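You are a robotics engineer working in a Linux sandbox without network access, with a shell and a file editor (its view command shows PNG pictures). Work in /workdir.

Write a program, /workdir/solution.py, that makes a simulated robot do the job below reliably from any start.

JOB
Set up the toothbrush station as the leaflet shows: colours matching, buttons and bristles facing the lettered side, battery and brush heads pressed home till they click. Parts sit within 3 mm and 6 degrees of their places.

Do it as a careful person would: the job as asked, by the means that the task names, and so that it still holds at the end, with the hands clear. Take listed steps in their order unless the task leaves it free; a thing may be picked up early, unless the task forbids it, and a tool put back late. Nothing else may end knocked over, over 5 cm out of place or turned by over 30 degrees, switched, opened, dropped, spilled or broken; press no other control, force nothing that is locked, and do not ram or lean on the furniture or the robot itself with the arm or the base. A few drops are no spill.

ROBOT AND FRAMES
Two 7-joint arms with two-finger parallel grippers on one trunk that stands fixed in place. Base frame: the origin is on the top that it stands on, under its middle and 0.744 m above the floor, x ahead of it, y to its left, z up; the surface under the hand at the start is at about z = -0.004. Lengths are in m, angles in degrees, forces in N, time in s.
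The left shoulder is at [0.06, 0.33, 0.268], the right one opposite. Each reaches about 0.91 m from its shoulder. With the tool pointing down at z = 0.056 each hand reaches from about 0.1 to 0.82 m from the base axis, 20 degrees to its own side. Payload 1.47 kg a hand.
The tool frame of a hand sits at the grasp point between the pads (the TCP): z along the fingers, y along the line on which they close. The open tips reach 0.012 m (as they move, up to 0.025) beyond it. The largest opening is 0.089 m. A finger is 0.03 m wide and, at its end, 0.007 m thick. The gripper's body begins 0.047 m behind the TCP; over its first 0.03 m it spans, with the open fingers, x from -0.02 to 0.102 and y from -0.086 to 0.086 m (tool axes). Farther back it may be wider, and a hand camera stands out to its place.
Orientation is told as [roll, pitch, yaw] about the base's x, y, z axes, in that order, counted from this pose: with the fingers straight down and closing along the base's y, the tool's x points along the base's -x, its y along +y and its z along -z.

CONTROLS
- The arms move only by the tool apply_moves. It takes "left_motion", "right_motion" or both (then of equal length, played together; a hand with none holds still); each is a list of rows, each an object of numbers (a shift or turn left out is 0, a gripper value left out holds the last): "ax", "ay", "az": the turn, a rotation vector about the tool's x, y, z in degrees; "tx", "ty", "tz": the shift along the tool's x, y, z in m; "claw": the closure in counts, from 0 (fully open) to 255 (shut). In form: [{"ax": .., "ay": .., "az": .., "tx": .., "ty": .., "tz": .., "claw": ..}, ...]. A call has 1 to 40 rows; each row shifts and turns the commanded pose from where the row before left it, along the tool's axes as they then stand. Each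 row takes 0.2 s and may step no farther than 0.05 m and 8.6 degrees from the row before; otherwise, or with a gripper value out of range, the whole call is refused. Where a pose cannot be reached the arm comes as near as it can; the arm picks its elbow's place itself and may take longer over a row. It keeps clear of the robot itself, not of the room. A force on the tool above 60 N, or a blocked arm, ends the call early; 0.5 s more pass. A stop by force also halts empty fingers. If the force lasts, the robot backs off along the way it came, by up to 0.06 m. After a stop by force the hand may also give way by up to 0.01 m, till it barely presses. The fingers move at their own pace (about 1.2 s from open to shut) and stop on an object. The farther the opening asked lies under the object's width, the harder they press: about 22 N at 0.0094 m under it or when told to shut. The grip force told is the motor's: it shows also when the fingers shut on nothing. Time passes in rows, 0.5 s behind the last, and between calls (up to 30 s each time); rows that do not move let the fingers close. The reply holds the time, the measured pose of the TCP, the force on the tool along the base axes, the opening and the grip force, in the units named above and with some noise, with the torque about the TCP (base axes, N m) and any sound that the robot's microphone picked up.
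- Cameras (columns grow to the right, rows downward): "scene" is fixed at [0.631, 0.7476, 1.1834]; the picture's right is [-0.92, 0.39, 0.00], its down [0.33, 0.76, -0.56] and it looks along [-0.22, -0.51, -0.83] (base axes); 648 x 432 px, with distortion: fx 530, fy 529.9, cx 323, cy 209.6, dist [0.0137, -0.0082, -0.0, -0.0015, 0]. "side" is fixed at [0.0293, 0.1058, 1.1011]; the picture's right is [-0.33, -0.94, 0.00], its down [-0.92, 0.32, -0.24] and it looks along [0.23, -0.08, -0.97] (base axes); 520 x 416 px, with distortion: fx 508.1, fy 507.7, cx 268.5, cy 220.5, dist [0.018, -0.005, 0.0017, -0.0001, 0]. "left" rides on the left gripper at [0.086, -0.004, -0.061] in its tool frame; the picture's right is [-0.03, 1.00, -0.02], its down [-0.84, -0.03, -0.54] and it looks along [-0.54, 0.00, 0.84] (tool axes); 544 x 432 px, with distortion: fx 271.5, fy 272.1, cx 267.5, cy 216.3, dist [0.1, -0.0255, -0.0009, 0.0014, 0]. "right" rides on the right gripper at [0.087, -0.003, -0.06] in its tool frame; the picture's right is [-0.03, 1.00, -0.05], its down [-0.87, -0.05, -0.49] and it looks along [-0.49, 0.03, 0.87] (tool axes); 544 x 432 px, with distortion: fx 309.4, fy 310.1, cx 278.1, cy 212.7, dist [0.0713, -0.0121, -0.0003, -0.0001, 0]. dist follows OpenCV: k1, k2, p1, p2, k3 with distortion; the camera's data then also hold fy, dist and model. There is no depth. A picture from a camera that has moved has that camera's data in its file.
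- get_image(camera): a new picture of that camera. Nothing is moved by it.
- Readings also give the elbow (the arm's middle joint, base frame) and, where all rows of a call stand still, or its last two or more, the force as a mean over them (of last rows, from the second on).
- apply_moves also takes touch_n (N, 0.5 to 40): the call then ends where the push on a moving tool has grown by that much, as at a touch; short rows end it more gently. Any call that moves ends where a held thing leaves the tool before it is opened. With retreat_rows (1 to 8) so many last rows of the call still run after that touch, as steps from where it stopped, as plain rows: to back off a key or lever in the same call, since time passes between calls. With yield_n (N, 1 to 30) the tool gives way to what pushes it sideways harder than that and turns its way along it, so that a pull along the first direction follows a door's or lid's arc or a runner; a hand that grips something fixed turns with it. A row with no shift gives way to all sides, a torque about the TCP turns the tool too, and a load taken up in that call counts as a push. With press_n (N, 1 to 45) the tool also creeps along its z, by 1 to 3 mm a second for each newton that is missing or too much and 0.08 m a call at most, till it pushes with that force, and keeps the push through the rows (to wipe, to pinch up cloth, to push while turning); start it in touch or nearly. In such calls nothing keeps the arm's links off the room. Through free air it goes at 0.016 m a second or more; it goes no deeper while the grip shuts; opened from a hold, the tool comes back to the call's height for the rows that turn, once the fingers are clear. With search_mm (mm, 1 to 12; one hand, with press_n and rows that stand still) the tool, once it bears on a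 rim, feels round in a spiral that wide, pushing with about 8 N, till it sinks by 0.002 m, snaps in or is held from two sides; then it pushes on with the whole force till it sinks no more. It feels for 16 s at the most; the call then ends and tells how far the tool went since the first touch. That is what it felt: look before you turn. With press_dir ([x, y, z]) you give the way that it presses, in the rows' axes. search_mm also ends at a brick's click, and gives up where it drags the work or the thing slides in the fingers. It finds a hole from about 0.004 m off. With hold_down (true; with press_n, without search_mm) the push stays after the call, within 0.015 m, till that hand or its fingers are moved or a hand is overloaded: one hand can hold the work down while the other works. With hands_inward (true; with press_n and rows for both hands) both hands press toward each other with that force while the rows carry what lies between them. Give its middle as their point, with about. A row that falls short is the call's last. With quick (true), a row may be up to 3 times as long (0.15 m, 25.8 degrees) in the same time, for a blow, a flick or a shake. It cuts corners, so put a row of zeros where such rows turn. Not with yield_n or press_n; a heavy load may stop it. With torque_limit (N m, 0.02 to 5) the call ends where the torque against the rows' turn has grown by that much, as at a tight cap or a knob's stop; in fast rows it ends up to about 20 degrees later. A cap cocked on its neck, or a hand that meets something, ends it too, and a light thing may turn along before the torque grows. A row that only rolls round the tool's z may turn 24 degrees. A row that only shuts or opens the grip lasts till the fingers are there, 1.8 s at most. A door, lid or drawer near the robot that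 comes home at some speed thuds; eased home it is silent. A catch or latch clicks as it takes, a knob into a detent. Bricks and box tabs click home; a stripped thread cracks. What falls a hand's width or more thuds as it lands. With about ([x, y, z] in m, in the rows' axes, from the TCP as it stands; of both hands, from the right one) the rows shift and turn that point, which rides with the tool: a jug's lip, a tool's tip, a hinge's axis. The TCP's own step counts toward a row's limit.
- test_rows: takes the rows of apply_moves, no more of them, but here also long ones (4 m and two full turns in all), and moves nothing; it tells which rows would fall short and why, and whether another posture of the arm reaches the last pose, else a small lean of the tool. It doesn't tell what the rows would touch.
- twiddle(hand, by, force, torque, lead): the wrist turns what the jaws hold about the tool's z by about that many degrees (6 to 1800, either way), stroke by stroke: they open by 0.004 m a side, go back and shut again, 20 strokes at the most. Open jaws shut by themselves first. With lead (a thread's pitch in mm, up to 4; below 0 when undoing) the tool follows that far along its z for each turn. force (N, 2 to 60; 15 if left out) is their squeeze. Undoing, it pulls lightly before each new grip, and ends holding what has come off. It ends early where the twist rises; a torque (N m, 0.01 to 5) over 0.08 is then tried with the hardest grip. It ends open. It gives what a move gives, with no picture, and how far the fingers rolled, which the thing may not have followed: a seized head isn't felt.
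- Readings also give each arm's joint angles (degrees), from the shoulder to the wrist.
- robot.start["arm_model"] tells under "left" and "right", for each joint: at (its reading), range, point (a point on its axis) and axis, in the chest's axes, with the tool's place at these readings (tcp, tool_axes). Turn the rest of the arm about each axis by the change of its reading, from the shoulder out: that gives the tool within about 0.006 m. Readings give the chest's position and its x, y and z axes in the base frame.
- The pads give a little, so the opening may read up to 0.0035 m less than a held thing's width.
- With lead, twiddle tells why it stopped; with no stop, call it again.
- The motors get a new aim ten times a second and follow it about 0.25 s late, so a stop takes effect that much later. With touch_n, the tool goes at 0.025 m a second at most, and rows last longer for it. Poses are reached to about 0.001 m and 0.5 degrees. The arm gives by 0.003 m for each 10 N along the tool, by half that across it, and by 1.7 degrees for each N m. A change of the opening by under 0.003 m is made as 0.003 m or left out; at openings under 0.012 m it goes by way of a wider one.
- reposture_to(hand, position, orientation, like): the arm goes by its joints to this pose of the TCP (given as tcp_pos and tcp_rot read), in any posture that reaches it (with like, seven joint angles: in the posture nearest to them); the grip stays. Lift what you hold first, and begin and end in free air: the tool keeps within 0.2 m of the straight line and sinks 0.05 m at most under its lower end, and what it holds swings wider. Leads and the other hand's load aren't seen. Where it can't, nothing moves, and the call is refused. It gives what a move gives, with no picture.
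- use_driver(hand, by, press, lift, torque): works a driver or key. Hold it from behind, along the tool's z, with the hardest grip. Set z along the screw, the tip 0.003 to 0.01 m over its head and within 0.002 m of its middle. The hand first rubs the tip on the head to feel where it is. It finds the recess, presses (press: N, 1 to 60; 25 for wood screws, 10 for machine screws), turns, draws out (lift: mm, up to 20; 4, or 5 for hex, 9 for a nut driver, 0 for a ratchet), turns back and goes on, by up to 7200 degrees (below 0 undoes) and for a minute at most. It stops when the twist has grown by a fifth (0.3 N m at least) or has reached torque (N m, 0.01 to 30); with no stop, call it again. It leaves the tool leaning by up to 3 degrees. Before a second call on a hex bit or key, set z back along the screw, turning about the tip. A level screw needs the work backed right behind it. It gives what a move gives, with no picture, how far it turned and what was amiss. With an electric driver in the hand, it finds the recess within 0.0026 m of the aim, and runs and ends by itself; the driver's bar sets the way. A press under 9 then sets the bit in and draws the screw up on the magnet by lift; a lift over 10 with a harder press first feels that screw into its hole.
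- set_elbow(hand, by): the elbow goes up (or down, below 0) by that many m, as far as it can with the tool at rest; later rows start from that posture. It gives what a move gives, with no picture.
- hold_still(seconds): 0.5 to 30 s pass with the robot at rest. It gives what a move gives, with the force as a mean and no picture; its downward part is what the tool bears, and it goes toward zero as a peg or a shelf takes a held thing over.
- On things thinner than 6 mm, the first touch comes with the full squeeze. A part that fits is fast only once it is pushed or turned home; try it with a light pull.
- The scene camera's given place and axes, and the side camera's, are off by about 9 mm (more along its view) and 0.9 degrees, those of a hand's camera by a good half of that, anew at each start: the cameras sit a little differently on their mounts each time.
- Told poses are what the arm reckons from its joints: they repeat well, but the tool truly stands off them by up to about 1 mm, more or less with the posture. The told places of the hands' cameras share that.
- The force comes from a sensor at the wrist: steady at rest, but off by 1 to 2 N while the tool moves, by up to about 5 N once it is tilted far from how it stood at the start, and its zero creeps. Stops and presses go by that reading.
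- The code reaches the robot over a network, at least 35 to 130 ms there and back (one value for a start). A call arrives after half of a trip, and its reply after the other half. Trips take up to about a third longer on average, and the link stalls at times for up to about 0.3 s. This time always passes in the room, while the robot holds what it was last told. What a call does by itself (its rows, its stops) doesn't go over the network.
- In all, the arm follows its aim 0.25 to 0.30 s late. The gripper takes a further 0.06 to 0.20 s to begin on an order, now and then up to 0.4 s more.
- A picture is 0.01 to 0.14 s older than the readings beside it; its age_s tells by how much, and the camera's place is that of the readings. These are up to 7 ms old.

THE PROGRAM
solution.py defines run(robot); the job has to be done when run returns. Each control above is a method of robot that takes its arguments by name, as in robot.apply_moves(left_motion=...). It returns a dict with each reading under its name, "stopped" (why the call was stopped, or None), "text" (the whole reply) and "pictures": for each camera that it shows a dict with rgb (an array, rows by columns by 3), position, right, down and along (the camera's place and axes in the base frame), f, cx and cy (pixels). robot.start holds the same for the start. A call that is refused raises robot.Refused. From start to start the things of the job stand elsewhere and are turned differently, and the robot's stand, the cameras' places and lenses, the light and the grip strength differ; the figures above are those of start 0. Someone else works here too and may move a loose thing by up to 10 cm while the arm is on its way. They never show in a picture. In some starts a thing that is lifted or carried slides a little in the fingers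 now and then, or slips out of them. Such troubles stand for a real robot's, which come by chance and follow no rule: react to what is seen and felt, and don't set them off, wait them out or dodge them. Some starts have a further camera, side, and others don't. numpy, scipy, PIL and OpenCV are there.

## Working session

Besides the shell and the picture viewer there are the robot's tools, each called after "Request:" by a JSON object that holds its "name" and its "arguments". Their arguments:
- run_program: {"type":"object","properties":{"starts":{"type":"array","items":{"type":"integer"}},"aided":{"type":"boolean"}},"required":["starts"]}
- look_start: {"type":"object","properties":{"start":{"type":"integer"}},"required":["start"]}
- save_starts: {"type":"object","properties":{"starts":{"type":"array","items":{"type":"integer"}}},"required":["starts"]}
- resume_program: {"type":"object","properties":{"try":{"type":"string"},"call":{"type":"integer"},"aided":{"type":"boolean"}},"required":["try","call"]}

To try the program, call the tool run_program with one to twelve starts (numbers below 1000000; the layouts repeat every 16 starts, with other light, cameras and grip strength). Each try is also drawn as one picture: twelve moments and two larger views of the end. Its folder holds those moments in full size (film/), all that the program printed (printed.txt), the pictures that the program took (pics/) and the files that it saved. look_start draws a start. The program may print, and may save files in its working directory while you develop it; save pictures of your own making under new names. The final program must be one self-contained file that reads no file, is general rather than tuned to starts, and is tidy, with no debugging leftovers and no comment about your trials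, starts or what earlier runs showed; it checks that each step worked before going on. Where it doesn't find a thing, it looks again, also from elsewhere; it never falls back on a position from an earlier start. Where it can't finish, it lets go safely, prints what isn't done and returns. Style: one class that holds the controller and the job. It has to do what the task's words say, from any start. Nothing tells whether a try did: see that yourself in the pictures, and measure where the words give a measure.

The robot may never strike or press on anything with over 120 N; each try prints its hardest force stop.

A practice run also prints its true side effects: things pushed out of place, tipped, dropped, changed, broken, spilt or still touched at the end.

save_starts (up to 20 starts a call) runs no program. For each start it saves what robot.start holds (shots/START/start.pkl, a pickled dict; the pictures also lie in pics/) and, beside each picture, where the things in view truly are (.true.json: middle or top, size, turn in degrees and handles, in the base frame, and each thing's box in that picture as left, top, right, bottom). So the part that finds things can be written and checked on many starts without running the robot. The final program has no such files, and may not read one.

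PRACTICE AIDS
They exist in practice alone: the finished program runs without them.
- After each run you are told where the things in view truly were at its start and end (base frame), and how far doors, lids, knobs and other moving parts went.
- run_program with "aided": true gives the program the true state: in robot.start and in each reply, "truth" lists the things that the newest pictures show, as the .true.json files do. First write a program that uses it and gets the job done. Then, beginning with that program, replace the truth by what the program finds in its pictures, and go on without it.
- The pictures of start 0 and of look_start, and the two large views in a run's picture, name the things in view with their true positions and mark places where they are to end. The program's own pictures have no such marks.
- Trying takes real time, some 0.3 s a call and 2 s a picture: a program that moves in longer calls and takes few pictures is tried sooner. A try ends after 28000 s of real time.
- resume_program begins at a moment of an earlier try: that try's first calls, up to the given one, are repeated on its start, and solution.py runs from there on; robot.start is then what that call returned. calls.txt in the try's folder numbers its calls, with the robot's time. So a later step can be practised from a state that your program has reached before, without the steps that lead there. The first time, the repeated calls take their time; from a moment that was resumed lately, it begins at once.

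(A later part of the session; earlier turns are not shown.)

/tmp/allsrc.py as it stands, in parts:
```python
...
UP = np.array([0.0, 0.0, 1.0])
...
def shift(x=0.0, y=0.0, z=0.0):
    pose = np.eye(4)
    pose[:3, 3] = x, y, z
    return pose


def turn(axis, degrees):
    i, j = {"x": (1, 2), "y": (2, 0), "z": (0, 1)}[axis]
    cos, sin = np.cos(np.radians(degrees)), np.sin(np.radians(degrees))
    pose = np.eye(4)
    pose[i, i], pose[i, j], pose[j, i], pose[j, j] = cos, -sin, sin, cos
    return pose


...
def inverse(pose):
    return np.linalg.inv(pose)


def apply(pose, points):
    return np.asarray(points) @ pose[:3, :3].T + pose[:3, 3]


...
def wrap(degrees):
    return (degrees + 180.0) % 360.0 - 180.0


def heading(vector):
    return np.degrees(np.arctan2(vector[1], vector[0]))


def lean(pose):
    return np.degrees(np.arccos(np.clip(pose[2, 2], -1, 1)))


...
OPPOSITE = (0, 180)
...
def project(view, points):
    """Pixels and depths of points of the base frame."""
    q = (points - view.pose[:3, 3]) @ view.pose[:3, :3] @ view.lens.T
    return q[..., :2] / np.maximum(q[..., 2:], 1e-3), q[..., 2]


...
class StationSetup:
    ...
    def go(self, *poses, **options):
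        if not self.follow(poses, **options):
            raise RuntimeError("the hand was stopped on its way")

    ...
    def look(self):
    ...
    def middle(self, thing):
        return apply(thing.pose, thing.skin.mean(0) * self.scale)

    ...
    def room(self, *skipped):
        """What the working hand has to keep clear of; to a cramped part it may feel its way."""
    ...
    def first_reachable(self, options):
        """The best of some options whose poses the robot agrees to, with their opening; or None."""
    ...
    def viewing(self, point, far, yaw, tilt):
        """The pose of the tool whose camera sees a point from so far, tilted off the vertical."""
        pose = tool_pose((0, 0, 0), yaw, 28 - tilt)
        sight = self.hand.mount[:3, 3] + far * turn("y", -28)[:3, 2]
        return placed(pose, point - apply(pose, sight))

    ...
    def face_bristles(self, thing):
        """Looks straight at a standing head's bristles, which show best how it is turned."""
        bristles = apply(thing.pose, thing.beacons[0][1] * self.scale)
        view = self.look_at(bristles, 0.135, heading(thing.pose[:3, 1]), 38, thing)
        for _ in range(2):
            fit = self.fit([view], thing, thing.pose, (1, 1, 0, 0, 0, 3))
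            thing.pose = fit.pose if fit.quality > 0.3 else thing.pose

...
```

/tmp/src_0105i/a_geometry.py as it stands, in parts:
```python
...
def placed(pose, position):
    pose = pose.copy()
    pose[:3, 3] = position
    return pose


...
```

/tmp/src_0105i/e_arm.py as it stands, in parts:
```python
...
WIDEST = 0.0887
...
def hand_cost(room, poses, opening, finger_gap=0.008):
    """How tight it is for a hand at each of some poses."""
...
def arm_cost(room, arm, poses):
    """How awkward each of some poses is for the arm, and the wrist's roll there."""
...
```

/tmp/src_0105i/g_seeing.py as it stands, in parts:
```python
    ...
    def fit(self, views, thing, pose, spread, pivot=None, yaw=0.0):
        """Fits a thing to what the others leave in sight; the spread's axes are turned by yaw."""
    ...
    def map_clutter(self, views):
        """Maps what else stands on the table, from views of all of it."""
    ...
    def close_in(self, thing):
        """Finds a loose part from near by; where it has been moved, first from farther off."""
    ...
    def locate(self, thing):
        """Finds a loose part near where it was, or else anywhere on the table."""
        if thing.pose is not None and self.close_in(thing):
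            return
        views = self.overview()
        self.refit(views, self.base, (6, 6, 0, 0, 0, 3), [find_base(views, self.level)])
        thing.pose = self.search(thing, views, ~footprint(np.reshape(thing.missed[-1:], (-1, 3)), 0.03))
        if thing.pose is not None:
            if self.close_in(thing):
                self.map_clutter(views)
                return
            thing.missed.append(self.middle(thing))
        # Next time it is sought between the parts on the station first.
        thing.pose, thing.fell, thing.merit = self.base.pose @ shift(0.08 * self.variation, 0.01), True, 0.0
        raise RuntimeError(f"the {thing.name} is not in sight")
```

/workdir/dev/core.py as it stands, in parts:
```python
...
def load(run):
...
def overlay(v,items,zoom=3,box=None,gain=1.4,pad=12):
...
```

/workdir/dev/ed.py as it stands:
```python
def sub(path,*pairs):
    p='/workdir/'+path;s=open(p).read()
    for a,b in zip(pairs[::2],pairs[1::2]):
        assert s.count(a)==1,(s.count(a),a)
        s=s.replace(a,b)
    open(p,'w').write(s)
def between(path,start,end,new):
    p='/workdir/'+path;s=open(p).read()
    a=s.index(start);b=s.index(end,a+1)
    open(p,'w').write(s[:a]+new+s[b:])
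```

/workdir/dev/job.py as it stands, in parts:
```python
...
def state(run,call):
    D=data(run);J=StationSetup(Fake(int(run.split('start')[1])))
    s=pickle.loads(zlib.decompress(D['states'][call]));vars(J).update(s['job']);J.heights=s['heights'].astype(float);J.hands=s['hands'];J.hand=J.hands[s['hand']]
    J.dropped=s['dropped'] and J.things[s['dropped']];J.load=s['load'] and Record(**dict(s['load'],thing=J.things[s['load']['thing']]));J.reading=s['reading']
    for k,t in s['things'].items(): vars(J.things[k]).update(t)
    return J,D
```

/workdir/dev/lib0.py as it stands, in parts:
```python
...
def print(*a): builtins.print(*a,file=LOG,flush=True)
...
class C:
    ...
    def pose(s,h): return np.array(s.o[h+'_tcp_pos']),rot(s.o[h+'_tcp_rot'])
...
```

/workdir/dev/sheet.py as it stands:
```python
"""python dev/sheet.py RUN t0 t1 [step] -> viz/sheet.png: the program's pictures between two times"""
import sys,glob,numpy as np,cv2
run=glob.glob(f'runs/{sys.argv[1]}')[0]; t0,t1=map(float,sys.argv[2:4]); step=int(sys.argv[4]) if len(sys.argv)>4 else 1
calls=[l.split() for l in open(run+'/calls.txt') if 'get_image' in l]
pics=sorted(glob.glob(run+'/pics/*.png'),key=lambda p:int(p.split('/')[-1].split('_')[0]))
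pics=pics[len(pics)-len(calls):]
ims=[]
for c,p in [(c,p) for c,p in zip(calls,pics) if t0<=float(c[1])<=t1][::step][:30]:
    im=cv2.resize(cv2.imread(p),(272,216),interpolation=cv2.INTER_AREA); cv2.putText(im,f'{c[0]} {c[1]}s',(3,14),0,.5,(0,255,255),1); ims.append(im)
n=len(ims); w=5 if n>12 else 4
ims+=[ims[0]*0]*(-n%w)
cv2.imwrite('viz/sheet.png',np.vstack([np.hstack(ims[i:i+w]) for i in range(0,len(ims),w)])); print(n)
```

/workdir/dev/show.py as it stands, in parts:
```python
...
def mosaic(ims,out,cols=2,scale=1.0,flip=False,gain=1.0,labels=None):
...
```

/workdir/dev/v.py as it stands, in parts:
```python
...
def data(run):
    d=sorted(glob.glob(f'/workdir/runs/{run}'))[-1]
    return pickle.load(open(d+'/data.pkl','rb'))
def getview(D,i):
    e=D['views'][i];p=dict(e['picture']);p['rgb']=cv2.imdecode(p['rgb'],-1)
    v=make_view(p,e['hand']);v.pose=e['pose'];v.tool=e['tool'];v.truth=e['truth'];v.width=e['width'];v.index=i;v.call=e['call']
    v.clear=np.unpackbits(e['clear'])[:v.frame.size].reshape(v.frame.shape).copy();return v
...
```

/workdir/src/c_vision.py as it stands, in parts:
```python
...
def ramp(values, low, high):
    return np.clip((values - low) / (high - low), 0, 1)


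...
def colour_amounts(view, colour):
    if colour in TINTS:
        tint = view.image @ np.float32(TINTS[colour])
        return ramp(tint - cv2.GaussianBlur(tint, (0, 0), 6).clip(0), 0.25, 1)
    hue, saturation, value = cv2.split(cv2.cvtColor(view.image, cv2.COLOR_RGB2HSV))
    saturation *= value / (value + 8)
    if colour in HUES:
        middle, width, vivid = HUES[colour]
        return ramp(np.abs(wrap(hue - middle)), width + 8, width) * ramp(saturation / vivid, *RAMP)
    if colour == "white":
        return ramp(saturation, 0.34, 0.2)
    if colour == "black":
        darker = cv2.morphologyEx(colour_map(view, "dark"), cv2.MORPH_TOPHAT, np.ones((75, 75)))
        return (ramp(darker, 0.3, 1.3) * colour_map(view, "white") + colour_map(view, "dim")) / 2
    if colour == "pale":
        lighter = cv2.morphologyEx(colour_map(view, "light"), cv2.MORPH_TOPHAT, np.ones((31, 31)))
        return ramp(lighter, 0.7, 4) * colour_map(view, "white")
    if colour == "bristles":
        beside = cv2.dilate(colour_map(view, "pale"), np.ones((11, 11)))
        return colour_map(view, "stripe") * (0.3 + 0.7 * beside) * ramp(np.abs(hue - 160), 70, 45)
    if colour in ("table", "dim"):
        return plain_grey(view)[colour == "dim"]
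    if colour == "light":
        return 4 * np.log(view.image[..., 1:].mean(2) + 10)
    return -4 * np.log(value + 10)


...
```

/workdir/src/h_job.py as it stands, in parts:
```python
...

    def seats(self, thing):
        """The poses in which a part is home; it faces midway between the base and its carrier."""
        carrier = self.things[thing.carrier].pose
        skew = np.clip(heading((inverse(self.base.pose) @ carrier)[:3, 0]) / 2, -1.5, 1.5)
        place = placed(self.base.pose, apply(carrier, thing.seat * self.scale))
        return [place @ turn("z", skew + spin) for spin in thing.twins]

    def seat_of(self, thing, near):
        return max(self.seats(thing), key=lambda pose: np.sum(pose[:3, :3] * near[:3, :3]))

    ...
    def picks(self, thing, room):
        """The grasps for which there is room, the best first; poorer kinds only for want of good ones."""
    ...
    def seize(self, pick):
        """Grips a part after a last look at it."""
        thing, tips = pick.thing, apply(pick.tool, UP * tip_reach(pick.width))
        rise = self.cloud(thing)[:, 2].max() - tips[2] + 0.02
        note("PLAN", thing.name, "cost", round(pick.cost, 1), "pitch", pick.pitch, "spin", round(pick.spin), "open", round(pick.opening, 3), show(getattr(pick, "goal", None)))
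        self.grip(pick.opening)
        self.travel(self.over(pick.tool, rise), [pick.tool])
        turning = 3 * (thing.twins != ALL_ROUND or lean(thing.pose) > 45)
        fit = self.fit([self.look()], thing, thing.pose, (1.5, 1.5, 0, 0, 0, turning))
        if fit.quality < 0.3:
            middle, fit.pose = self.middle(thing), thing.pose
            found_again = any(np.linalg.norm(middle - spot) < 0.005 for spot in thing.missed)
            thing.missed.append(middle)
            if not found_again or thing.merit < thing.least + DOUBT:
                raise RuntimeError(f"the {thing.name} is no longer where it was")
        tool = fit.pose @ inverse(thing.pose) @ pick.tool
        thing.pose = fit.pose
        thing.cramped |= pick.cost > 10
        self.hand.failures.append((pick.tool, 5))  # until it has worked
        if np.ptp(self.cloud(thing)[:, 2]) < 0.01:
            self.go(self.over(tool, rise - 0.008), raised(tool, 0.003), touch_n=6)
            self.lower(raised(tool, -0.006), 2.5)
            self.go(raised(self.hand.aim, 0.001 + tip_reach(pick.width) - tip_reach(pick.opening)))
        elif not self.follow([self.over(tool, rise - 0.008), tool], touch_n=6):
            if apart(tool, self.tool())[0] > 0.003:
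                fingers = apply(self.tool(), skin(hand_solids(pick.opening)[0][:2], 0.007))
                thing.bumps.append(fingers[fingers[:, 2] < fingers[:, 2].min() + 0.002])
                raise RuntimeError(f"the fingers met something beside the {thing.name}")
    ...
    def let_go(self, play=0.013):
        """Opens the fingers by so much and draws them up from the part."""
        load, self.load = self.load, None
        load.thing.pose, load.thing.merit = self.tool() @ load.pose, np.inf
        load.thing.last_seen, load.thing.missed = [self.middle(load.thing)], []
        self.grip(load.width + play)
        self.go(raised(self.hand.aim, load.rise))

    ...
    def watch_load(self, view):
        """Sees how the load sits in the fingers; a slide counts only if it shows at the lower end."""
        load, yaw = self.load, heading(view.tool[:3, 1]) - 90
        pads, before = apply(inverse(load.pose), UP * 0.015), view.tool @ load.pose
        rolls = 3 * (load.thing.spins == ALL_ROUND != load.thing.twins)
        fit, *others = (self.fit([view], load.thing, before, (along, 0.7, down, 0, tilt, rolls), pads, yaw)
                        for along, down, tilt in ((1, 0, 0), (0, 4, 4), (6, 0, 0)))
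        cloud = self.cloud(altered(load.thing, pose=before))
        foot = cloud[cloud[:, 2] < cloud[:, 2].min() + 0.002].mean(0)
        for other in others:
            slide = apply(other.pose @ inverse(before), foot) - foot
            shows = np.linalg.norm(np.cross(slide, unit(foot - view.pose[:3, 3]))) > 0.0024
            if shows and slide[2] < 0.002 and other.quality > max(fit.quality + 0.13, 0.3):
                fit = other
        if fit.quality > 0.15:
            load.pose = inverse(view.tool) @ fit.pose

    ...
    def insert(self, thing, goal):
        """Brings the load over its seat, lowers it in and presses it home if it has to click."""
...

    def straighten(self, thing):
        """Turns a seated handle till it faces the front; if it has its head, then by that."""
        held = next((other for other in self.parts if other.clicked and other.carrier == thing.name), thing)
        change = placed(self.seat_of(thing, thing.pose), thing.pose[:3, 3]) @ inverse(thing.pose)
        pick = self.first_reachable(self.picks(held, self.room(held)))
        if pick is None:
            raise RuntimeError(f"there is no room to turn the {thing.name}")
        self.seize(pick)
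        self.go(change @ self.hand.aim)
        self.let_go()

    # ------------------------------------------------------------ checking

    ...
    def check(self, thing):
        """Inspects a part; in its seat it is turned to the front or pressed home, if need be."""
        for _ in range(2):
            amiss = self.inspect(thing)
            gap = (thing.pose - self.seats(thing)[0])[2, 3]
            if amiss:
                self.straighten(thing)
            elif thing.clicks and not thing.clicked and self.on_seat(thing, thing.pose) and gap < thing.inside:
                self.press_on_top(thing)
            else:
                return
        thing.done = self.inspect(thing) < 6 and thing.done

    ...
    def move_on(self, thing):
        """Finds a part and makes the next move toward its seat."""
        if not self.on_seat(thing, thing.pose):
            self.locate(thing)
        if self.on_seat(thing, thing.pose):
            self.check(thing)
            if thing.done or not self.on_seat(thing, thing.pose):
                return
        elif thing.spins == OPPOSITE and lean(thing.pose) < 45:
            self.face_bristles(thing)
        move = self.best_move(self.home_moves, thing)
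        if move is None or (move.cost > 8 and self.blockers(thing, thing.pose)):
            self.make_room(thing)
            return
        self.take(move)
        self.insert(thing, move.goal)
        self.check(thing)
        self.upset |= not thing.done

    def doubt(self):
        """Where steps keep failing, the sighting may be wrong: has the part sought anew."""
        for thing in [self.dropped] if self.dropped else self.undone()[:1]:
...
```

```bash
cd /workdir && python - <<'E'
import sys; sys.path.insert(0,'dev')
from ed import *
sub('src/c_vision.py','ramp(saturation / vivid, *RAMP)','ramp(saturation / vivid, 0.3, 0.85)')
sub('src/h_job.py','(0, 4, 4), (6, 0, 0)','(0, 4, 1.5), (6, 0, 0)',
'''        fit = self.fit([self.look()], thing, thing.pose, (1.5, 1.5, 0, 0, 0, turning))
''','''        fit = self.fit([self.look()], thing, thing.pose, (1.5, 1.5, 0, 0, 0, turning))
        self.hand.failures.append((pick.tool, 5))  # until it has worked
''','''        thing.cramped |= pick.cost > 10
        self.hand.failures.append((pick.tool, 5))  # until it has worked
''','''        thing.cramped |= pick.cost > 10
''')
sub('src/g_seeing.py','''        if thing.pose is not None:
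            if self.close_in(thing):
                self.map_clutter(views)
                return
            thing.missed.append(self.middle(thing))
''','''        if thing.pose is None:  # it may be where it was missed after all
            thing.missed = thing.missed[:len(thing.missed) // 2]
        elif self.close_in(thing):
            self.map_clutter(views)
            return
        else:
            thing.missed.append(self.middle(thing))
''')
E
grep -n "PLAN blue handle" runs/039_start109/log.txt | cut -c1-150; n=$(grep "PLAN blue handle's head" runs/039_start109/log.txt | head -1 | cut -d' ' -f1 | tr -d '['); W=175 dev/l.sh 039_start109 $((n-8)) $((n+42))  | grep -v "parts bin" | head -70
```

```text
417:[383 638] PLAN blue handle cost 0.6 pitch 0 spin -15 open 0.043 [0.1599 0.0803 0.0114] yaw -84.1 lean 0.0
725:[669 1064] PLAN blue handle's head cost 2.9 pitch -15 spin -180 open 0.028 [0.1615 0.0808 0.145 ] yaw -85.6 lean 0.0
[661 1058] . apply r 5 [0.3555, -0.2716, 0.2017] [0.1, -7.1, -40.3] F [0.7, 0.3, 0.6] w 0.0883 
[662 1058] truth lid [0.684, -0.256, 0.258] -100.0 0
[662 1058] search blue handle's head [95, 96] 1.37 [ 0.3946 -0.2997 0.0001] yaw -91.7 lean 0.0
[662 1058] fit 137 pink handle's head [95, 96] q 0.85 sh 2.00 d [-0.6 0.2 0. ] [ 0. 0. -0.] [ 0.3767 -0.1979 0.0001] yaw -100.9 lean 0.0
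[662 1058] fit 138 green handle's head [95, 96] q 0.76 sh 2.00 d [-0.2 0.3 -0. ] [0. 0. 0.] [ 0.3818 -0.2529 0.0001] yaw -67.7 lean 0.0
[665 1061] . apply r 4 [0.3307, -0.279, 0.2355] [-0.1, -10.0, -21.6] F [0.8, 0.6, 0.6] w 0.0883 
[666 1061] fit 139 blue handle's head [97] q 0.78 sh 1.00 d [0.3 0.6 0. ] [0. 0. 0.4] [ 0.395 -0.2991 0.0001] yaw -91.3 lean 0.0
[666 1061] fit 140 blue handle's head [97] q 0.79 sh 1.00 d [0.1 0. 0. ] [0. 0. 0.3] [ 0.3951 -0.2991 0.0001] yaw -91.1 lean 0.0
[667 1064] . apply r 1 [0.3306, -0.2789, 0.2343] [-0.1, -10.0, -21.6] F [0.7, 0.3, 0.4] w 0.0283 
[669 1064] PLAN blue handle's head cost 2.9 pitch -15 spin -180 open 0.028 [0.1615 0.0808 0.145 ] yaw -85.6 lean 0.0
[672 1070] . apply r 23 [0.3932, -0.2407, 0.129] [0.1, -15.0, 179.0] F [0.7, 0.4, 0.7] w 0.0283 
[673 1073] . apply r 2 {'touch_n': 6} [0.4012, -0.2998, 0.1201] [0.0, -15.0, 179.1] F [0.8, 0.6, 0.7] w 0.0283 
[674 1073] fit 141 blue handle's head [98] q 0.49 sh 1.00 d [-0.2 -0.1 0. ] [ 0. -0. 0.1] [ 0.3948 -0.2992 0.0001] yaw -91.0 lean 0.0
[676 1075] . apply r 2 {'touch_n': 6} [0.4007, -0.2987, 0.0776] [0.1, -15.0, 179.1] F [0.6, 0.6, 0.2] w 0.0283 
[677 1077] . apply r 1 [0.4015, -0.2987, 0.0776] [0.1, -15.0, 179.1] F [0.7, 0.4, 0.8] w 0.0103 
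[677 1077] gripped 0.0101 0.0103
[679 1078] . apply r 1 [0.4011, -0.2985, 0.1075] [0.1, -15.0, 179.1] F [0.4, 0.6, 0.5] w 0.0103 
[681 1082] . apply r 14 [0.2322, 0.0727, 0.2664] [-0.4, -15.1, -175.6] F [0.7, 0.5, 0.7] w 0.0103 
[682 1085] . apply r 2 {'touch_n': 6} [0.1687, 0.0812, 0.2518] [0.1, -15.1, -175.7] F [0.7, 0.3, 0.6] w 0.0103 
[683 1085] truth brush head [0.161, 0.081, 0.214] -89.0 0
[683 1085] fit 142 blue handle's head [99] q 0.69 sh 0.67 d [-0.3 0.3 -0. ] [-0. -0. -0.] [0.1617 0.0808 0.1744] yaw -85.7 lean 0.1
[683 1085] fit 143 blue handle's head [99] q 0.69 sh 0.68 d [-0.7 0.2 -0.3] [-0.6 -0. 0. ] [0.1612 0.0808 0.1741] yaw -85.7 lean 0.7
[683 1085] fit 144 blue handle's head [99] q 0.69 sh 0.67 d [-0.3 0.3 -0. ] [-0. -0. -0.] [0.1616 0.0808 0.1744] yaw -85.7 lean 0.1
[683 1085] fit 145 blue handle [99] q 0.78 sh 0.97 d [-1.1 -0.4 0. ] [-0. 0. -0.] [0.1605 0.0805 0.0114] yaw -87.0 lean 0.0
[684 1087] . apply r 2 [0.1682, 0.0804, 0.2454] [0.1, -15.1, -175.7] F [0.8, 0.3, 0.7] w 0.0103 
[685 1090] . apply r 18 {'touch_n': 4} [0.1684, 0.0807, 0.2339] [0.1, -15.1, -175.7] F [0.7, 0.1, 0.6] w 0.0103 {'stopped': "stopped in row 11 (right hand): TOUCH"}
[685 1090] GAP blue handle's head (0, 0) 11.4
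[686 1090] . apply r 1 [0.1684, 0.0814, 0.2339] [0.0, -15.1, -175.7] F [0.1, 0.3, 4.1] w 0.0103 
[687 1091] . apply r 1 [0.169, 0.0815, 0.232] [-0.1, -15.1, -175.7] F [-0.1, 0.3, 6.5] w 0.0103 
[688 1092] . apply r 1 [0.1678, 0.0807, 0.229] [-0.1, -15.1, -175.7] F [0.1, 0.6, 6.2] w 0.0103 
[689 1093] . apply r 1 [0.1688, 0.0809, 0.2279] [-0.3, -15.1, -175.6] F [-0.1, 0.2, 10.2] w 0.0103 
[690 1094] . apply r 1 [0.1687, 0.0813, 0.2269] [-0.4, -15.0, -175.6] F [-0.4, -0.2, 13.9] w 0.0103 
[691 1095] . apply r 1 [0.1684, 0.0815, 0.2264] [-0.5, -14.9, -175.6] F [-0.3, -0.4, 16.6] w 0.0103 
[692 1096] . apply r 1 [0.1679, 0.0803, 0.2225] [-0.6, -14.9, -175.6] F [-0.4, 0.3, 16.4] w 0.0103 {'heard': 'snap'}
[692 1096] PRESS True [-1. 0. 16.] [ 0.5 -0.4 0. ]
[693 1097] . apply r 1 [0.1686, 0.0805, 0.2227] [-0.1, -15.1, -175.7] F [0.0, 0.6, 1.0] w 0.0103 
[694 1098] . apply r 1 [0.1686, 0.0804, 0.2227] [-0.1, -14.6, -175.7] F [0.5, 0.4, 0.5] w 0.0232 
[695 1099] . apply r 1 [0.1677, 0.0804, 0.2654] [-0.1, -14.5, -175.8] F [0.8, 0.3, 0.8] w 0.0232 
[698 1106] . apply r 30 [0.2094, 0.0644, 0.2964] [0.1, -7.0, 39.5] F [0.4, 0.3, 0.7] w 0.0232 
[699 1110] . apply r 2 {'touch_n': 6} [0.1504, 0.0715, 0.2972] [0.1, -7.0, 39.4] F [0.4, 0.1, 0.4] w 0.0232 
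[700 1112] . apply r 1 [0.1502, 0.0715, 0.297] [0.1, -7.0, 39.4] F [0.6, 0.3, 0.4] w 0.0888 
[701 1112] truth brush head [0.159, 0.08, 0.184] -89.0 1
[704 1115] . apply r 8 [0.1471, 0.0823, 0.2977] [-0.2, -7.1, -10.5] F [0.6, -0.2, 0.3] w 0.0888 
[705 1115] fit 146 base [100, 101] q 0.66 sh 0.73 d [-0.9 0. -0. ] [-0. 0. 0.1] [ 0.1934 -0.0186 -0.0092] yaw -84.0 lean 0.0
[705 1115] fit 147 blue handle [100, 101] q 0.70 sh 2.00 d [ 0.8 0.2 -0. ] [ 0. 0. -0.] [0.1601 0.0806 0.0114] yaw -86.8 lean 0.0
[705 1115] fit 148 blue handle's head [100, 101] q 0.83 sh 2.00 d [ 0.3 -0. -0.2] [ 0.8 0.2 -5.6] [0.1604 0.0805 0.1448] yaw -91.0 lean 0.9
[705 1115] fit 149 blue handle's head [100, 101] q 0.83 sh 2.00 d [ 0.2 -0.1 -6.2] [ 0.8 0.1 -4.2] [0.1603 0.0805 0.1451] yaw -89.7 lean 0.8
[705 1115] fit 150 blue handle's head [100, 101] q 0.36 sh 2.00 d [-1. -0.2 -1.5] [ 1.1 -0.6 -3.9] [0.1591 0.0803 0.1625] yaw -89.4 lean 1.2
[705 1115] fit 151 blue handle's head [100, 101] q 0.66 sh 2.00 d [ 0.3 -0.1 -0.2] [ 0.4 -0.5 2.1] [0.1604 0.0805 0.1448] yaw -53.3 lean 0.6
[705 1115] fit 152 blue handle's head [100, 101] q 0.63 sh 2.00 d [ 0.5 0.1 -0.7] [ 1.2 -1.1 3.2] [0.1606 0.0807 0.1443] yaw -22.3 lean 1.7
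[705 1115] fit 153 blue handle's head [100, 101] q 0.61 sh 2.00 d [ 0.3 0. -0.5] [ 0.3 -0.8 0.2] [0.1604 0.0806 0.1445] yaw 4.8 lean 0.9
[705 1115] fit 154 blue handle's head [100, 101] q 0.61 sh 2.00 d [ 0.4 0. -0.9] [-0.2 -0.7 0.6] [0.1605 0.0806 0.1441] yaw 35.2 lean 0.7
[705 1115] fit 155 blue handle's head [100, 101] q 0.70 sh 2.00 d [ 0.4 0. -0.8] [-0.5 -0.5 6.7] [0.1605 0.0806 0.1442] yaw 71.3 lean 0.7
[705 1115] fit 156 blue handle's head [100, 101] q 0.70 sh 2.00 d [ 0.3 -0. -0.4] [-0.6 -0.2 -0.1] [0.1604 0.0806 0.1446] yaw 94.5 lean 0.6
[705 1115] fit 157 blue handle's head [100, 101] q 0.75 sh 2.00 d [ 0.5 0. -0.6] [-1.3 0.4 0.4] [0.1606 0.0806 0.1444] yaw 125.0 lean 1.4
[705 1115] fit 158 blue handle's head [100, 101] q 0.69 sh 2.00 d [ 0.5 -0. -0.9] [-0.7 1.1 0.4] [0.1606 0.0805 0.1441] yaw 155.0 lean 1.3
[705 1115] fit 159 blue handle's head [100, 101] q 0.69 sh 2.00 d [ 0.3 0. -0.4] [-0.3 0.6 2.2] [0.1604 0.0806 0.1446] yaw -173.2 lean 0.7
[705 1115] fit 160 blue handle's head [100, 101] q 0.65 sh 2.00 d [0.1 0.2 0.2] [-1.3 -0.2 -1.2] [0.1602 0.0808 0.1452] yaw -146.6 lean 1.4
[705 1115] fit 161 blue handle's head [100, 101] q 0.79 sh 2.00 d [ 0.3 0.1 -0.4] [ 0.5 0.7 19. ] [0.1604 0.0807 0.1446] yaw -96.4 lean 0.9
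[705 1115] CHECK blue handle's head 0.83 [ 0.3 -0. -0.2] 0.9 -5.6
[705 1115] STATE
[707 1118] . apply r 3 [0.1475, 0.0811, 0.3463] [-0.2, -7.1, -10.4] F [0.4, -0.1, 0.3] w 0.0888 
[708 1123] . repos r 0 [0.3582, -0.2153, 0.3105] [0.0, -7.1, 43.8] F [0.3, 0.1, 0.2] w 0.0888 
[710 1125] . apply r 2 [0.359, -0.215, 0.2596] [0.0, -6.9, 44.4] F [0.5, 0.2, 0.4] w 0.0888 
[711 1130] . apply r 3 {'touch_n': 6} [0.3677, -0.2068, 0.1522] [0.0, -6.9, 44.4] F [0.7, 0.3, 0.5] w 0.0888 
```

```bash
cd /workdir && python - <<'E'
import sys; sys.path.insert(0,'dev')
from job import *
D=data('039_start109');ims=[];lab=[]
for k in (140,141,142):
    f=D['fits'][k];v=getview(D,f['views'][0]);S=[Record(**s) for s in f['solids']];x,y=project(v,apply(f['pose'],np.array([0,-.003,.066])))[0].astype(int);r=30 if k<142 else 50
    for dy in (None,0,-4):
        ims.append(overlay(v,[(S,f['pose']@turn('z',dy or 0)@shift(x=.2*(dy is None)),f['scale'])],zoom=-380,box=[x-r,y-r,x+r,y+r]));lab.append(f'{k} {dy}')
mosaic(ims,'/workdir/viz/v.png',cols=3,labels=lab)
E
```

```text
(no output)
```

View /workdir/viz/v.png

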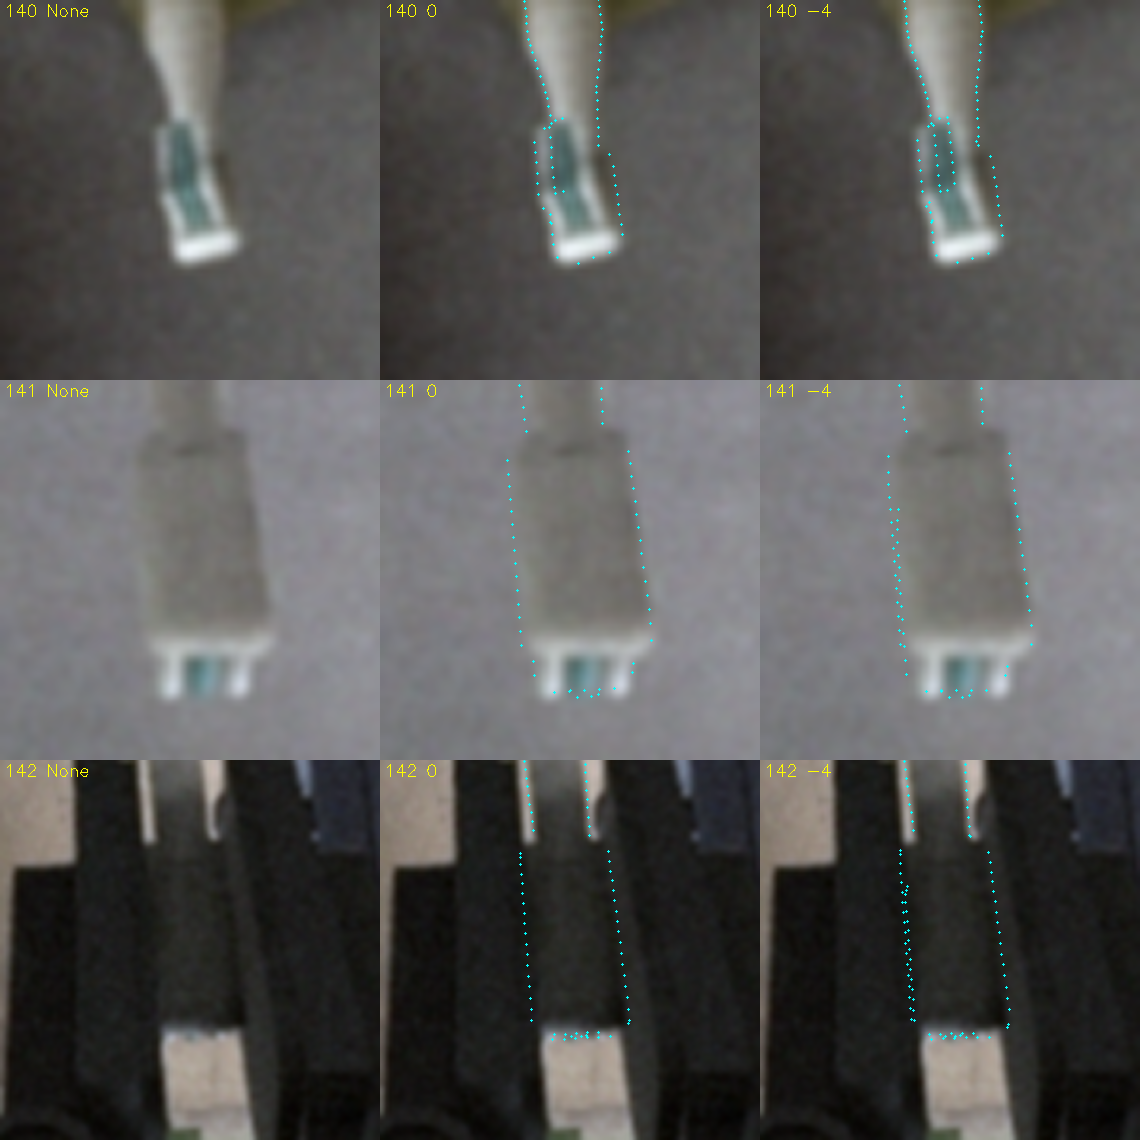

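```bash
cd /workdir && cat > dev/t88.py <<'E'
from job import *
rows=[]
for d in sorted(glob.glob('/workdir/runs/03[4569]_start*'))+sorted(glob.glob('/workdir/runs/025_start*')):
    D=pickle.load(open(d+'/data.pkl','rb'));F=D['fits']
    def err(f):
        e=D['views'][f['views'][0]];T=[x for x in e['truth'] or [] if x['name']=='brush head'];c=apply(f['pose'],UP*.04)
        if not T: return np.nan
        x=min(T,key=lambda x:np.linalg.norm(x['centre']-c));return wrap(x['yaw']-heading(f['pose'][:3,0])) if np.linalg.norm(x['centre']-c)<.015 else np.nan
    for k in range(3,len(F)-2):
        if 'head' in F[k]['name'] and len(F[k]['views'])==1 and F[k]['views']==F[k+2]['views'] and F[k-1]['views']!=F[k]['views'] and F[k-1]['name']==F[k]['name'] and lean(F[k-1]['pose'])<10:
            v=D['views'][F[k-2]['views'][0]];eye=apply(inverse(F[k-2]['pose']),v['pose'][:3,3])-(0,0,.07);t=inverse(F[k]['before'])@D['views'][F[k]['views'][0]]['tool']
            rows.append((err(F[k-2]),err(F[k-1]),err(F[k]),np.linalg.norm(eye)*1000,wrap(heading(eye)+90),t[2,3]*1000,D['views'][F[k]['views'][0]]['width']*1000/F[k]['scale']))
a=np.array(rows);print(len(a),np.nanstd(a,0).round(2),np.nanmean(a,0).round(2));print(a[np.nanmax(np.abs(a[:,:3]),1)>2.6].round(1))
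E
python dev/t88.py
```

```text
117 [ 1.6   1.26  1.04 25.67 17.72  4.95  0.16] [ -0.45  -0.15  -0.08 149.21  -2.06  81.09  10.98]
[[ -4.1   0.2   0.3 131.4 -38.7  80.1  10.9]
 [  3.2   1.7   0.6 139.1  41.9  81.4  10.9]
 [  2.3   2.3   3.4 128.6   4.4  77.5  11.3]
 [  2.8   2.    1.5 128.4  25.8  76.9  11.3]
 [ -5.9  -6.2  -4.8 194.7 -54.7  75.1  11.5]
 [ -4.4  -0.2  -0.5 279.4 -38.5  92.9  10.9]
 [ -4.3  -1.4  -1.1 148.2 -36.5  80.   10.9]
 [ -4.1  -3.   -2.5 139.4  20.6  92.2  11.1]
 [ -3.9  -4.   -3.3 270.  -16.6  77.5  11. ]
 [ -4.2  -1.3  -1.6 201.7 -23.5  77.8  11.2]
 [ -2.9  -1.9  -1.3 140.6 -16.5  80.5  11. ]
 [ -3.   -2.5  -2.1 199.7 -19.   77.4  11.1]
 [ -6.2  -5.2  -1.3 206.2 -37.   78.7  11.1]
 [ -3.8  -1.2  -0.4 266.4 -37.4  92.5  11.1]]
```

```bash
cd /workdir && cat > solution.py <<'E'
def run(robot):
    def show(o):
        t=robot.get_image(camera="right")["truth"]
        print(o["right_gripper_width"],[(x["centre"],x["yaw"],x["tilt"]) for x in t if x["name"]=="brush head" and x["centre"][1]<-0.28])
    show(robot.start)
    for k in range(5):
        show(robot.apply_moves(right_motion=[{"claw":255}]))
        o=robot.apply_moves(right_motion=[{"claw":212}])
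    show(o)
E
```

```text
(no output)
```

Request:
{"name": "resume_program", "arguments": {"try": "039_start109", "call": 676, "aided": true}}

```text
start 109: the program ran to its end; ended at 1090 s after 17 calls; force stops 0; side effects: the hand isn't clear of head green; picture: runs/040_start109/film.png
truly, at the start (base frame, m): station base middle [0.194, -0.02, 0.013], turned -84.0 degrees; blue toothbrush handle middle [0.35, 0.297, 0.067], turned -55.0 degrees; blue brush collar middle [0.352, 0.193, -0.005], turned -65.0 degrees; pink toothbrush handle middle [0.363, 0.416, 0.067], turned -66.0 degrees; pink brush collar middle [0.262, 0.489, -0.005], turned 136.0 degrees; green toothbrush handle middle [0.362, 0.114, 0.067], turned -62.0 degrees; green brush collar middle [0.477, 0.049, -0.005], turned -178.0 degrees; floss box middle [0.237, -0.313, 0.013], turned -169.0 degrees; sand timer middle [0.209, -0.273, 0.028], turned -29.0 degrees; rinse cup middle [0.095, -0.217, 0.026], turned 101.0 degrees; brush head middle [0.376, -0.198, 0.039], turned -102.0 degrees; brush head middle [0.381, -0.254, 0.039], turned -68.0 degrees; brush head middle [0.394, -0.3, 0.039], turned -95.0 degrees; battery pack middle [0.468, -0.235, 0.001], turned -130.0 degrees; leaflet middle [0.633, 0.07, 0.129], turned -86.0 degrees; lid middle [0.684, -0.256, 0.258], turned -100.0 degrees
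truly, at the end (base frame, m): station base middle [0.194, -0.019, 0.013], turned -84.0 degrees; blue toothbrush handle middle [0.161, 0.08, 0.088], turned -86.0 degrees; blue brush collar middle [0.161, 0.08, 0.142], turned -104.0 degrees; pink toothbrush handle middle [0.166, 0.024, 0.088], turned -83.0 degrees; pink brush collar middle [0.166, 0.025, 0.142], turned 81.0 degrees; green toothbrush handle middle [0.171, -0.031, 0.088], turned -84.0 degrees; green brush collar middle [0.171, -0.031, 0.142], turned 142.0 degrees; floss box middle [0.24, -0.057, 0.033], turned 96.0 degrees; sand timer middle [0.245, -0.122, 0.049], turned -22.0 degrees; rinse cup middle [0.182, -0.105, 0.047], turned 122.0 degrees; brush head middle [0.376, -0.198, 0.039], turned -102.0 degrees; brush head middle [0.381, -0.254, 0.039], turned -68.0 degrees; brush head middle [0.394, -0.299, 0.039], turned -95.0 degrees; battery pack middle [0.227, 0.059, 0.028], turned -84.0 degrees; parts bin middle [0.429, -0.459, 0.058], turned -101.0 degrees; laundry detergent middle [0.684, -0.256, 0.133], turned -100.0 degrees
0.0283 [([0.394, -0.3, 0.039], -95.0, 0)]
0.0103 [([0.394, -0.299, 0.039], -94.0, 0)]
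0.0103 [([0.394, -0.299, 0.039], -95.0, 0)]
0.0103 [([0.394, -0.299, 0.039], -95.0, 0)]
0.0103 [([0.394, -0.299, 0.039], -95.0, 0)]
0.0103 [([0.394, -0.299, 0.039], -95.0, 0)]
0.0151 [([0.394, -0.299, 0.039], -95.0, 0)]
```

```bash
cd /workdir && python dev/build.py && grep -n "def hand_cost" -B14 -A42 src/e_arm.py; python - <<'E'
import sys; sys.path.insert(0,'dev')
from job import *
D=data('039_start109');c=max(k for k in D['states'] if k<660);J,D=state('039_start109',c);J.hand=J.hands['right']
t=J.things["blue handle's head"];t.pose=D['fits'][139]['before'];p=apply(t.pose,t.beacons[0][1]*J.scale);room=J.room()
for far in (.135,.195):
  for tilt in (38,23,8):
    P=np.array([J.viewing(p,far,heading(t.pose[:3,1])+y,tilt) for y in range(-180,180,30)])
    print(far,tilt,hand_cost(room,P,WIDEST,.045).round(1),arm_cost(room,J.hand.arm,P)[0].round(1))
E
```

```text
2223 lines
89-                               rates @ error[..., None] + (pull * np.radians(wish - joints))[..., None])
90-        joints += np.degrees(step[..., 0] / np.maximum(1, np.abs(step).max(1) / 0.45))
91-    return joints, points, np.linalg.norm(error, axis=1)
92-
93-
94-def shortfall(gaps_left, wished):
95-    """The cost of a gap: none from the wished size on, and forbidding where there is none."""
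96-    return 4 * np.clip(1 - gaps_left / wished, 0, None) ** 2 + 20 * (gaps_left < 0)
97-
98-
99-def room_left(room, points, radii):
100-    return room.tree.query(points, distance_upper_bound=0.12)[0].clip(max=0.12) - radii
101-
102-
103:def hand_cost(room, poses, opening, finger_gap=0.008):
104-    """How tight it is for a hand at each of some poses."""
105-    middles, radii, is_finger = hand_balls(opening)
106-    points = middles @ poses[:, :3, :3].transpose(0, 2, 1) + poses[:, None, :3, 3]
107-    free = room_left(room, points, radii)
108-    above = np.minimum(free, points[..., 2] - radii - room.level) - 0.004
109-    return shortfall(free[:, is_finger].min(1), finger_gap) + shortfall(above[:, ~is_finger].min(1), 0.025)
110-
111-
112-def arm_cost(room, arm, poses):
113-    """How awkward each of some poses is for the arm, and the wrist's roll there."""
114-    joints, points, miss = postures(arm, poses)
115-    forearm = np.stack([points[:, 3] + t * (points[:, 4] - points[:, 3]) for t in (0, 0.5, 0.75, 1)], 1)
116-    free = np.minimum(room_left(room, forearm, 0.052), forearm[..., 2] - 0.06 - room.level).min(1)
117-    spare = np.minimum(joints - arm.range[:, 0], arm.range[:, 1] - joints).min(1)
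118-    bent = np.minimum(joints[:, 5] - 2, 160 - joints[:, 5])
119-    cost = (shortfall(free, 0.035) + shortfall(spare - 2, 20) / 2 + shortfall(bent, 25) / 2
120-            + shortfall(joints[:, 3] - 12, 30) + ramp(joints[:, 1], -65, -85)
121-            + (joints[:, 2] / 40) ** 2 + (joints[:, 4] / 70) ** 2 + 30 * (miss > 0.006))
122-    return cost, joints[:, 6]
123-
124-
125-def work_cost(room, arm, poses, opening):
126-    """The cost of working at each of some poses, with the way up from there, and the wrist's roll."""
127-    poses = np.array(poses)
128-    above = raised(poses, 0.04)
129-    away = np.array([gate(pose, pose[2, 3] + 0.08) for pose in above])
130-    cost, roll = arm_cost(room, arm, poses)
131-    tightness = np.max([hand_cost(room, p, opening) for p in (poses, above, away)], axis=0)
132-    return tightness + np.maximum(cost, arm_cost(room, arm, away)[0]), roll
133-
134-
135-def points_down(tool):
136-    """Tells whether a pose of the tool will do to put something down."""
137-    return lean(tool) > 117 and abs(tool[2, 1]) < 0.2
138-
139-
140-def gate(pose, height, pull=0.0):
141-    """The pose from which a hand comes down: higher, drawn back and nearer the table's middle."""
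142-    rise = max(0.0, height - pose[2, 3])
143-    across = pull * unit(np.array([0.38, 0.6 * pose[1, 3]]) - pose[:2, 3])
144-    return shift(*(across - pose[:2, 2] * min(rise, 0.1)), rise) @ pose
145-
0.135 38 [27.5 27.3  5.  24.9  6.3 28.1 27.5 26.1 30.3 29.4 28.7 26.6] [0.  0.  0.  0.  0.  0.  0.8 0.  0.  0.  0.  0. ]
0.135 23 [28.2 57.  62.  41.  58.8 50.4 25.3  3.9 27.7 27.4  2.7  1. ] [0.1 0.1 0.  0.  0.  0.  1.9 0.3 0.  0.  0.  0. ]
0.135 8 [ 4.7 55.5 77.2 56.4 78.5 65.6 25.1  0.7  0.5  0.1  0.1  0.5] [36.7  4.4  0.4  0.3  0.1  0.2  2.9  0.8  0.   0.1  0.2  1.7]
0.195 38 [25.7  2.6  0.   0.   0.3  3.3 28.9 53.  54.1 30.5 54.6 50.5] [0.  0.  0.  0.  0.  0.  0.8 0.  0.  0.  0.  0. ]
0.195 23 [28.5 50.  31.4 29.2 28.  28.2 26.4  5.6 28.2 28.1 28.4  4.8] [0.  0.  0.  0.  0.  0.  1.2 0.2 0.  0.  0.  0. ]
0.195 8 [27.  54.2 67.1 45.1 67.5 56.2 24.9  1.4  0.6  0.6  0.   0.6] [ 1.   0.7  0.1  0.1  0.1  0.1 31.5  0.7  0.   0.1  0.1  0.3]
```

```bash
cd /workdir && python - <<'E'
import sys; sys.path.insert(0,'dev')
from ed import *
between('src/h_job.py','    def seats(self','    def seat_of','''    def skew(self, thing):
        """By how many degrees a standing part is turned against the base."""
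        return heading((inverse(self.base.pose) @ thing.pose)[:3, 0])

    def seats(self, thing):
        """The poses in which a part is home; it faces midway between the base and its carrier."""
        carrier = self.things[thing.carrier]
        place = placed(self.base.pose, apply(carrier.pose, thing.seat * self.scale))
        return [place @ turn("z", np.clip(self.skew(carrier) / 2, -1.5, 1.5) + spin) for spin in thing.twins]

''')
between('src/h_job.py','    def straighten(self','    # ------------------------------------------------------------ checking','''    def straighten(self, handle, angle):
        """Turns a seated handle back by an angle; if it has its head, it is gripped by that."""
        held = next((other for other in self.parts if other.clicked and other.carrier == handle.name), handle)
        change = handle.pose @ turn("z", -angle) @ inverse(handle.pose)
        pick = self.first_reachable(self.picks(held, self.room(held)))
        if pick is None:
            raise RuntimeError(f"there is no room to turn the {handle.name}")
        self.seize(pick)
        self.go(change @ self.hand.aim)
        handle.pose = change @ handle.pose
        self.let_go()

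    def true_up(self, head):
        """Shares out between a mounted head and its handle what the head is turned amiss."""
        if abs(self.skew(head)) > 3.5:
            self.face_bristles(head)
        if abs(self.skew(head)) > 4.5:
            handle = self.things[head.carrier]
            self.straighten(handle, (self.skew(head) + self.skew(handle)) / 2)

''')
sub('src/h_job.py','self.straighten(thing)','self.straighten(thing, self.skew(thing))',
'''        self.upset |= not thing.done
''','''        self.upset |= not thing.done
        if thing.done and thing.spins == OPPOSITE:
            self.true_up(thing)
''')
E
python dev/build.py; grep -n "def heading" -A3 src/a_geometry.py; python dev/sheet.py 037_start106 150 520
```

```text
2237 lines
89:def heading(vector):
90-    return np.degrees(np.arctan2(vector[1], vector[0]))
91-
92-
25
```

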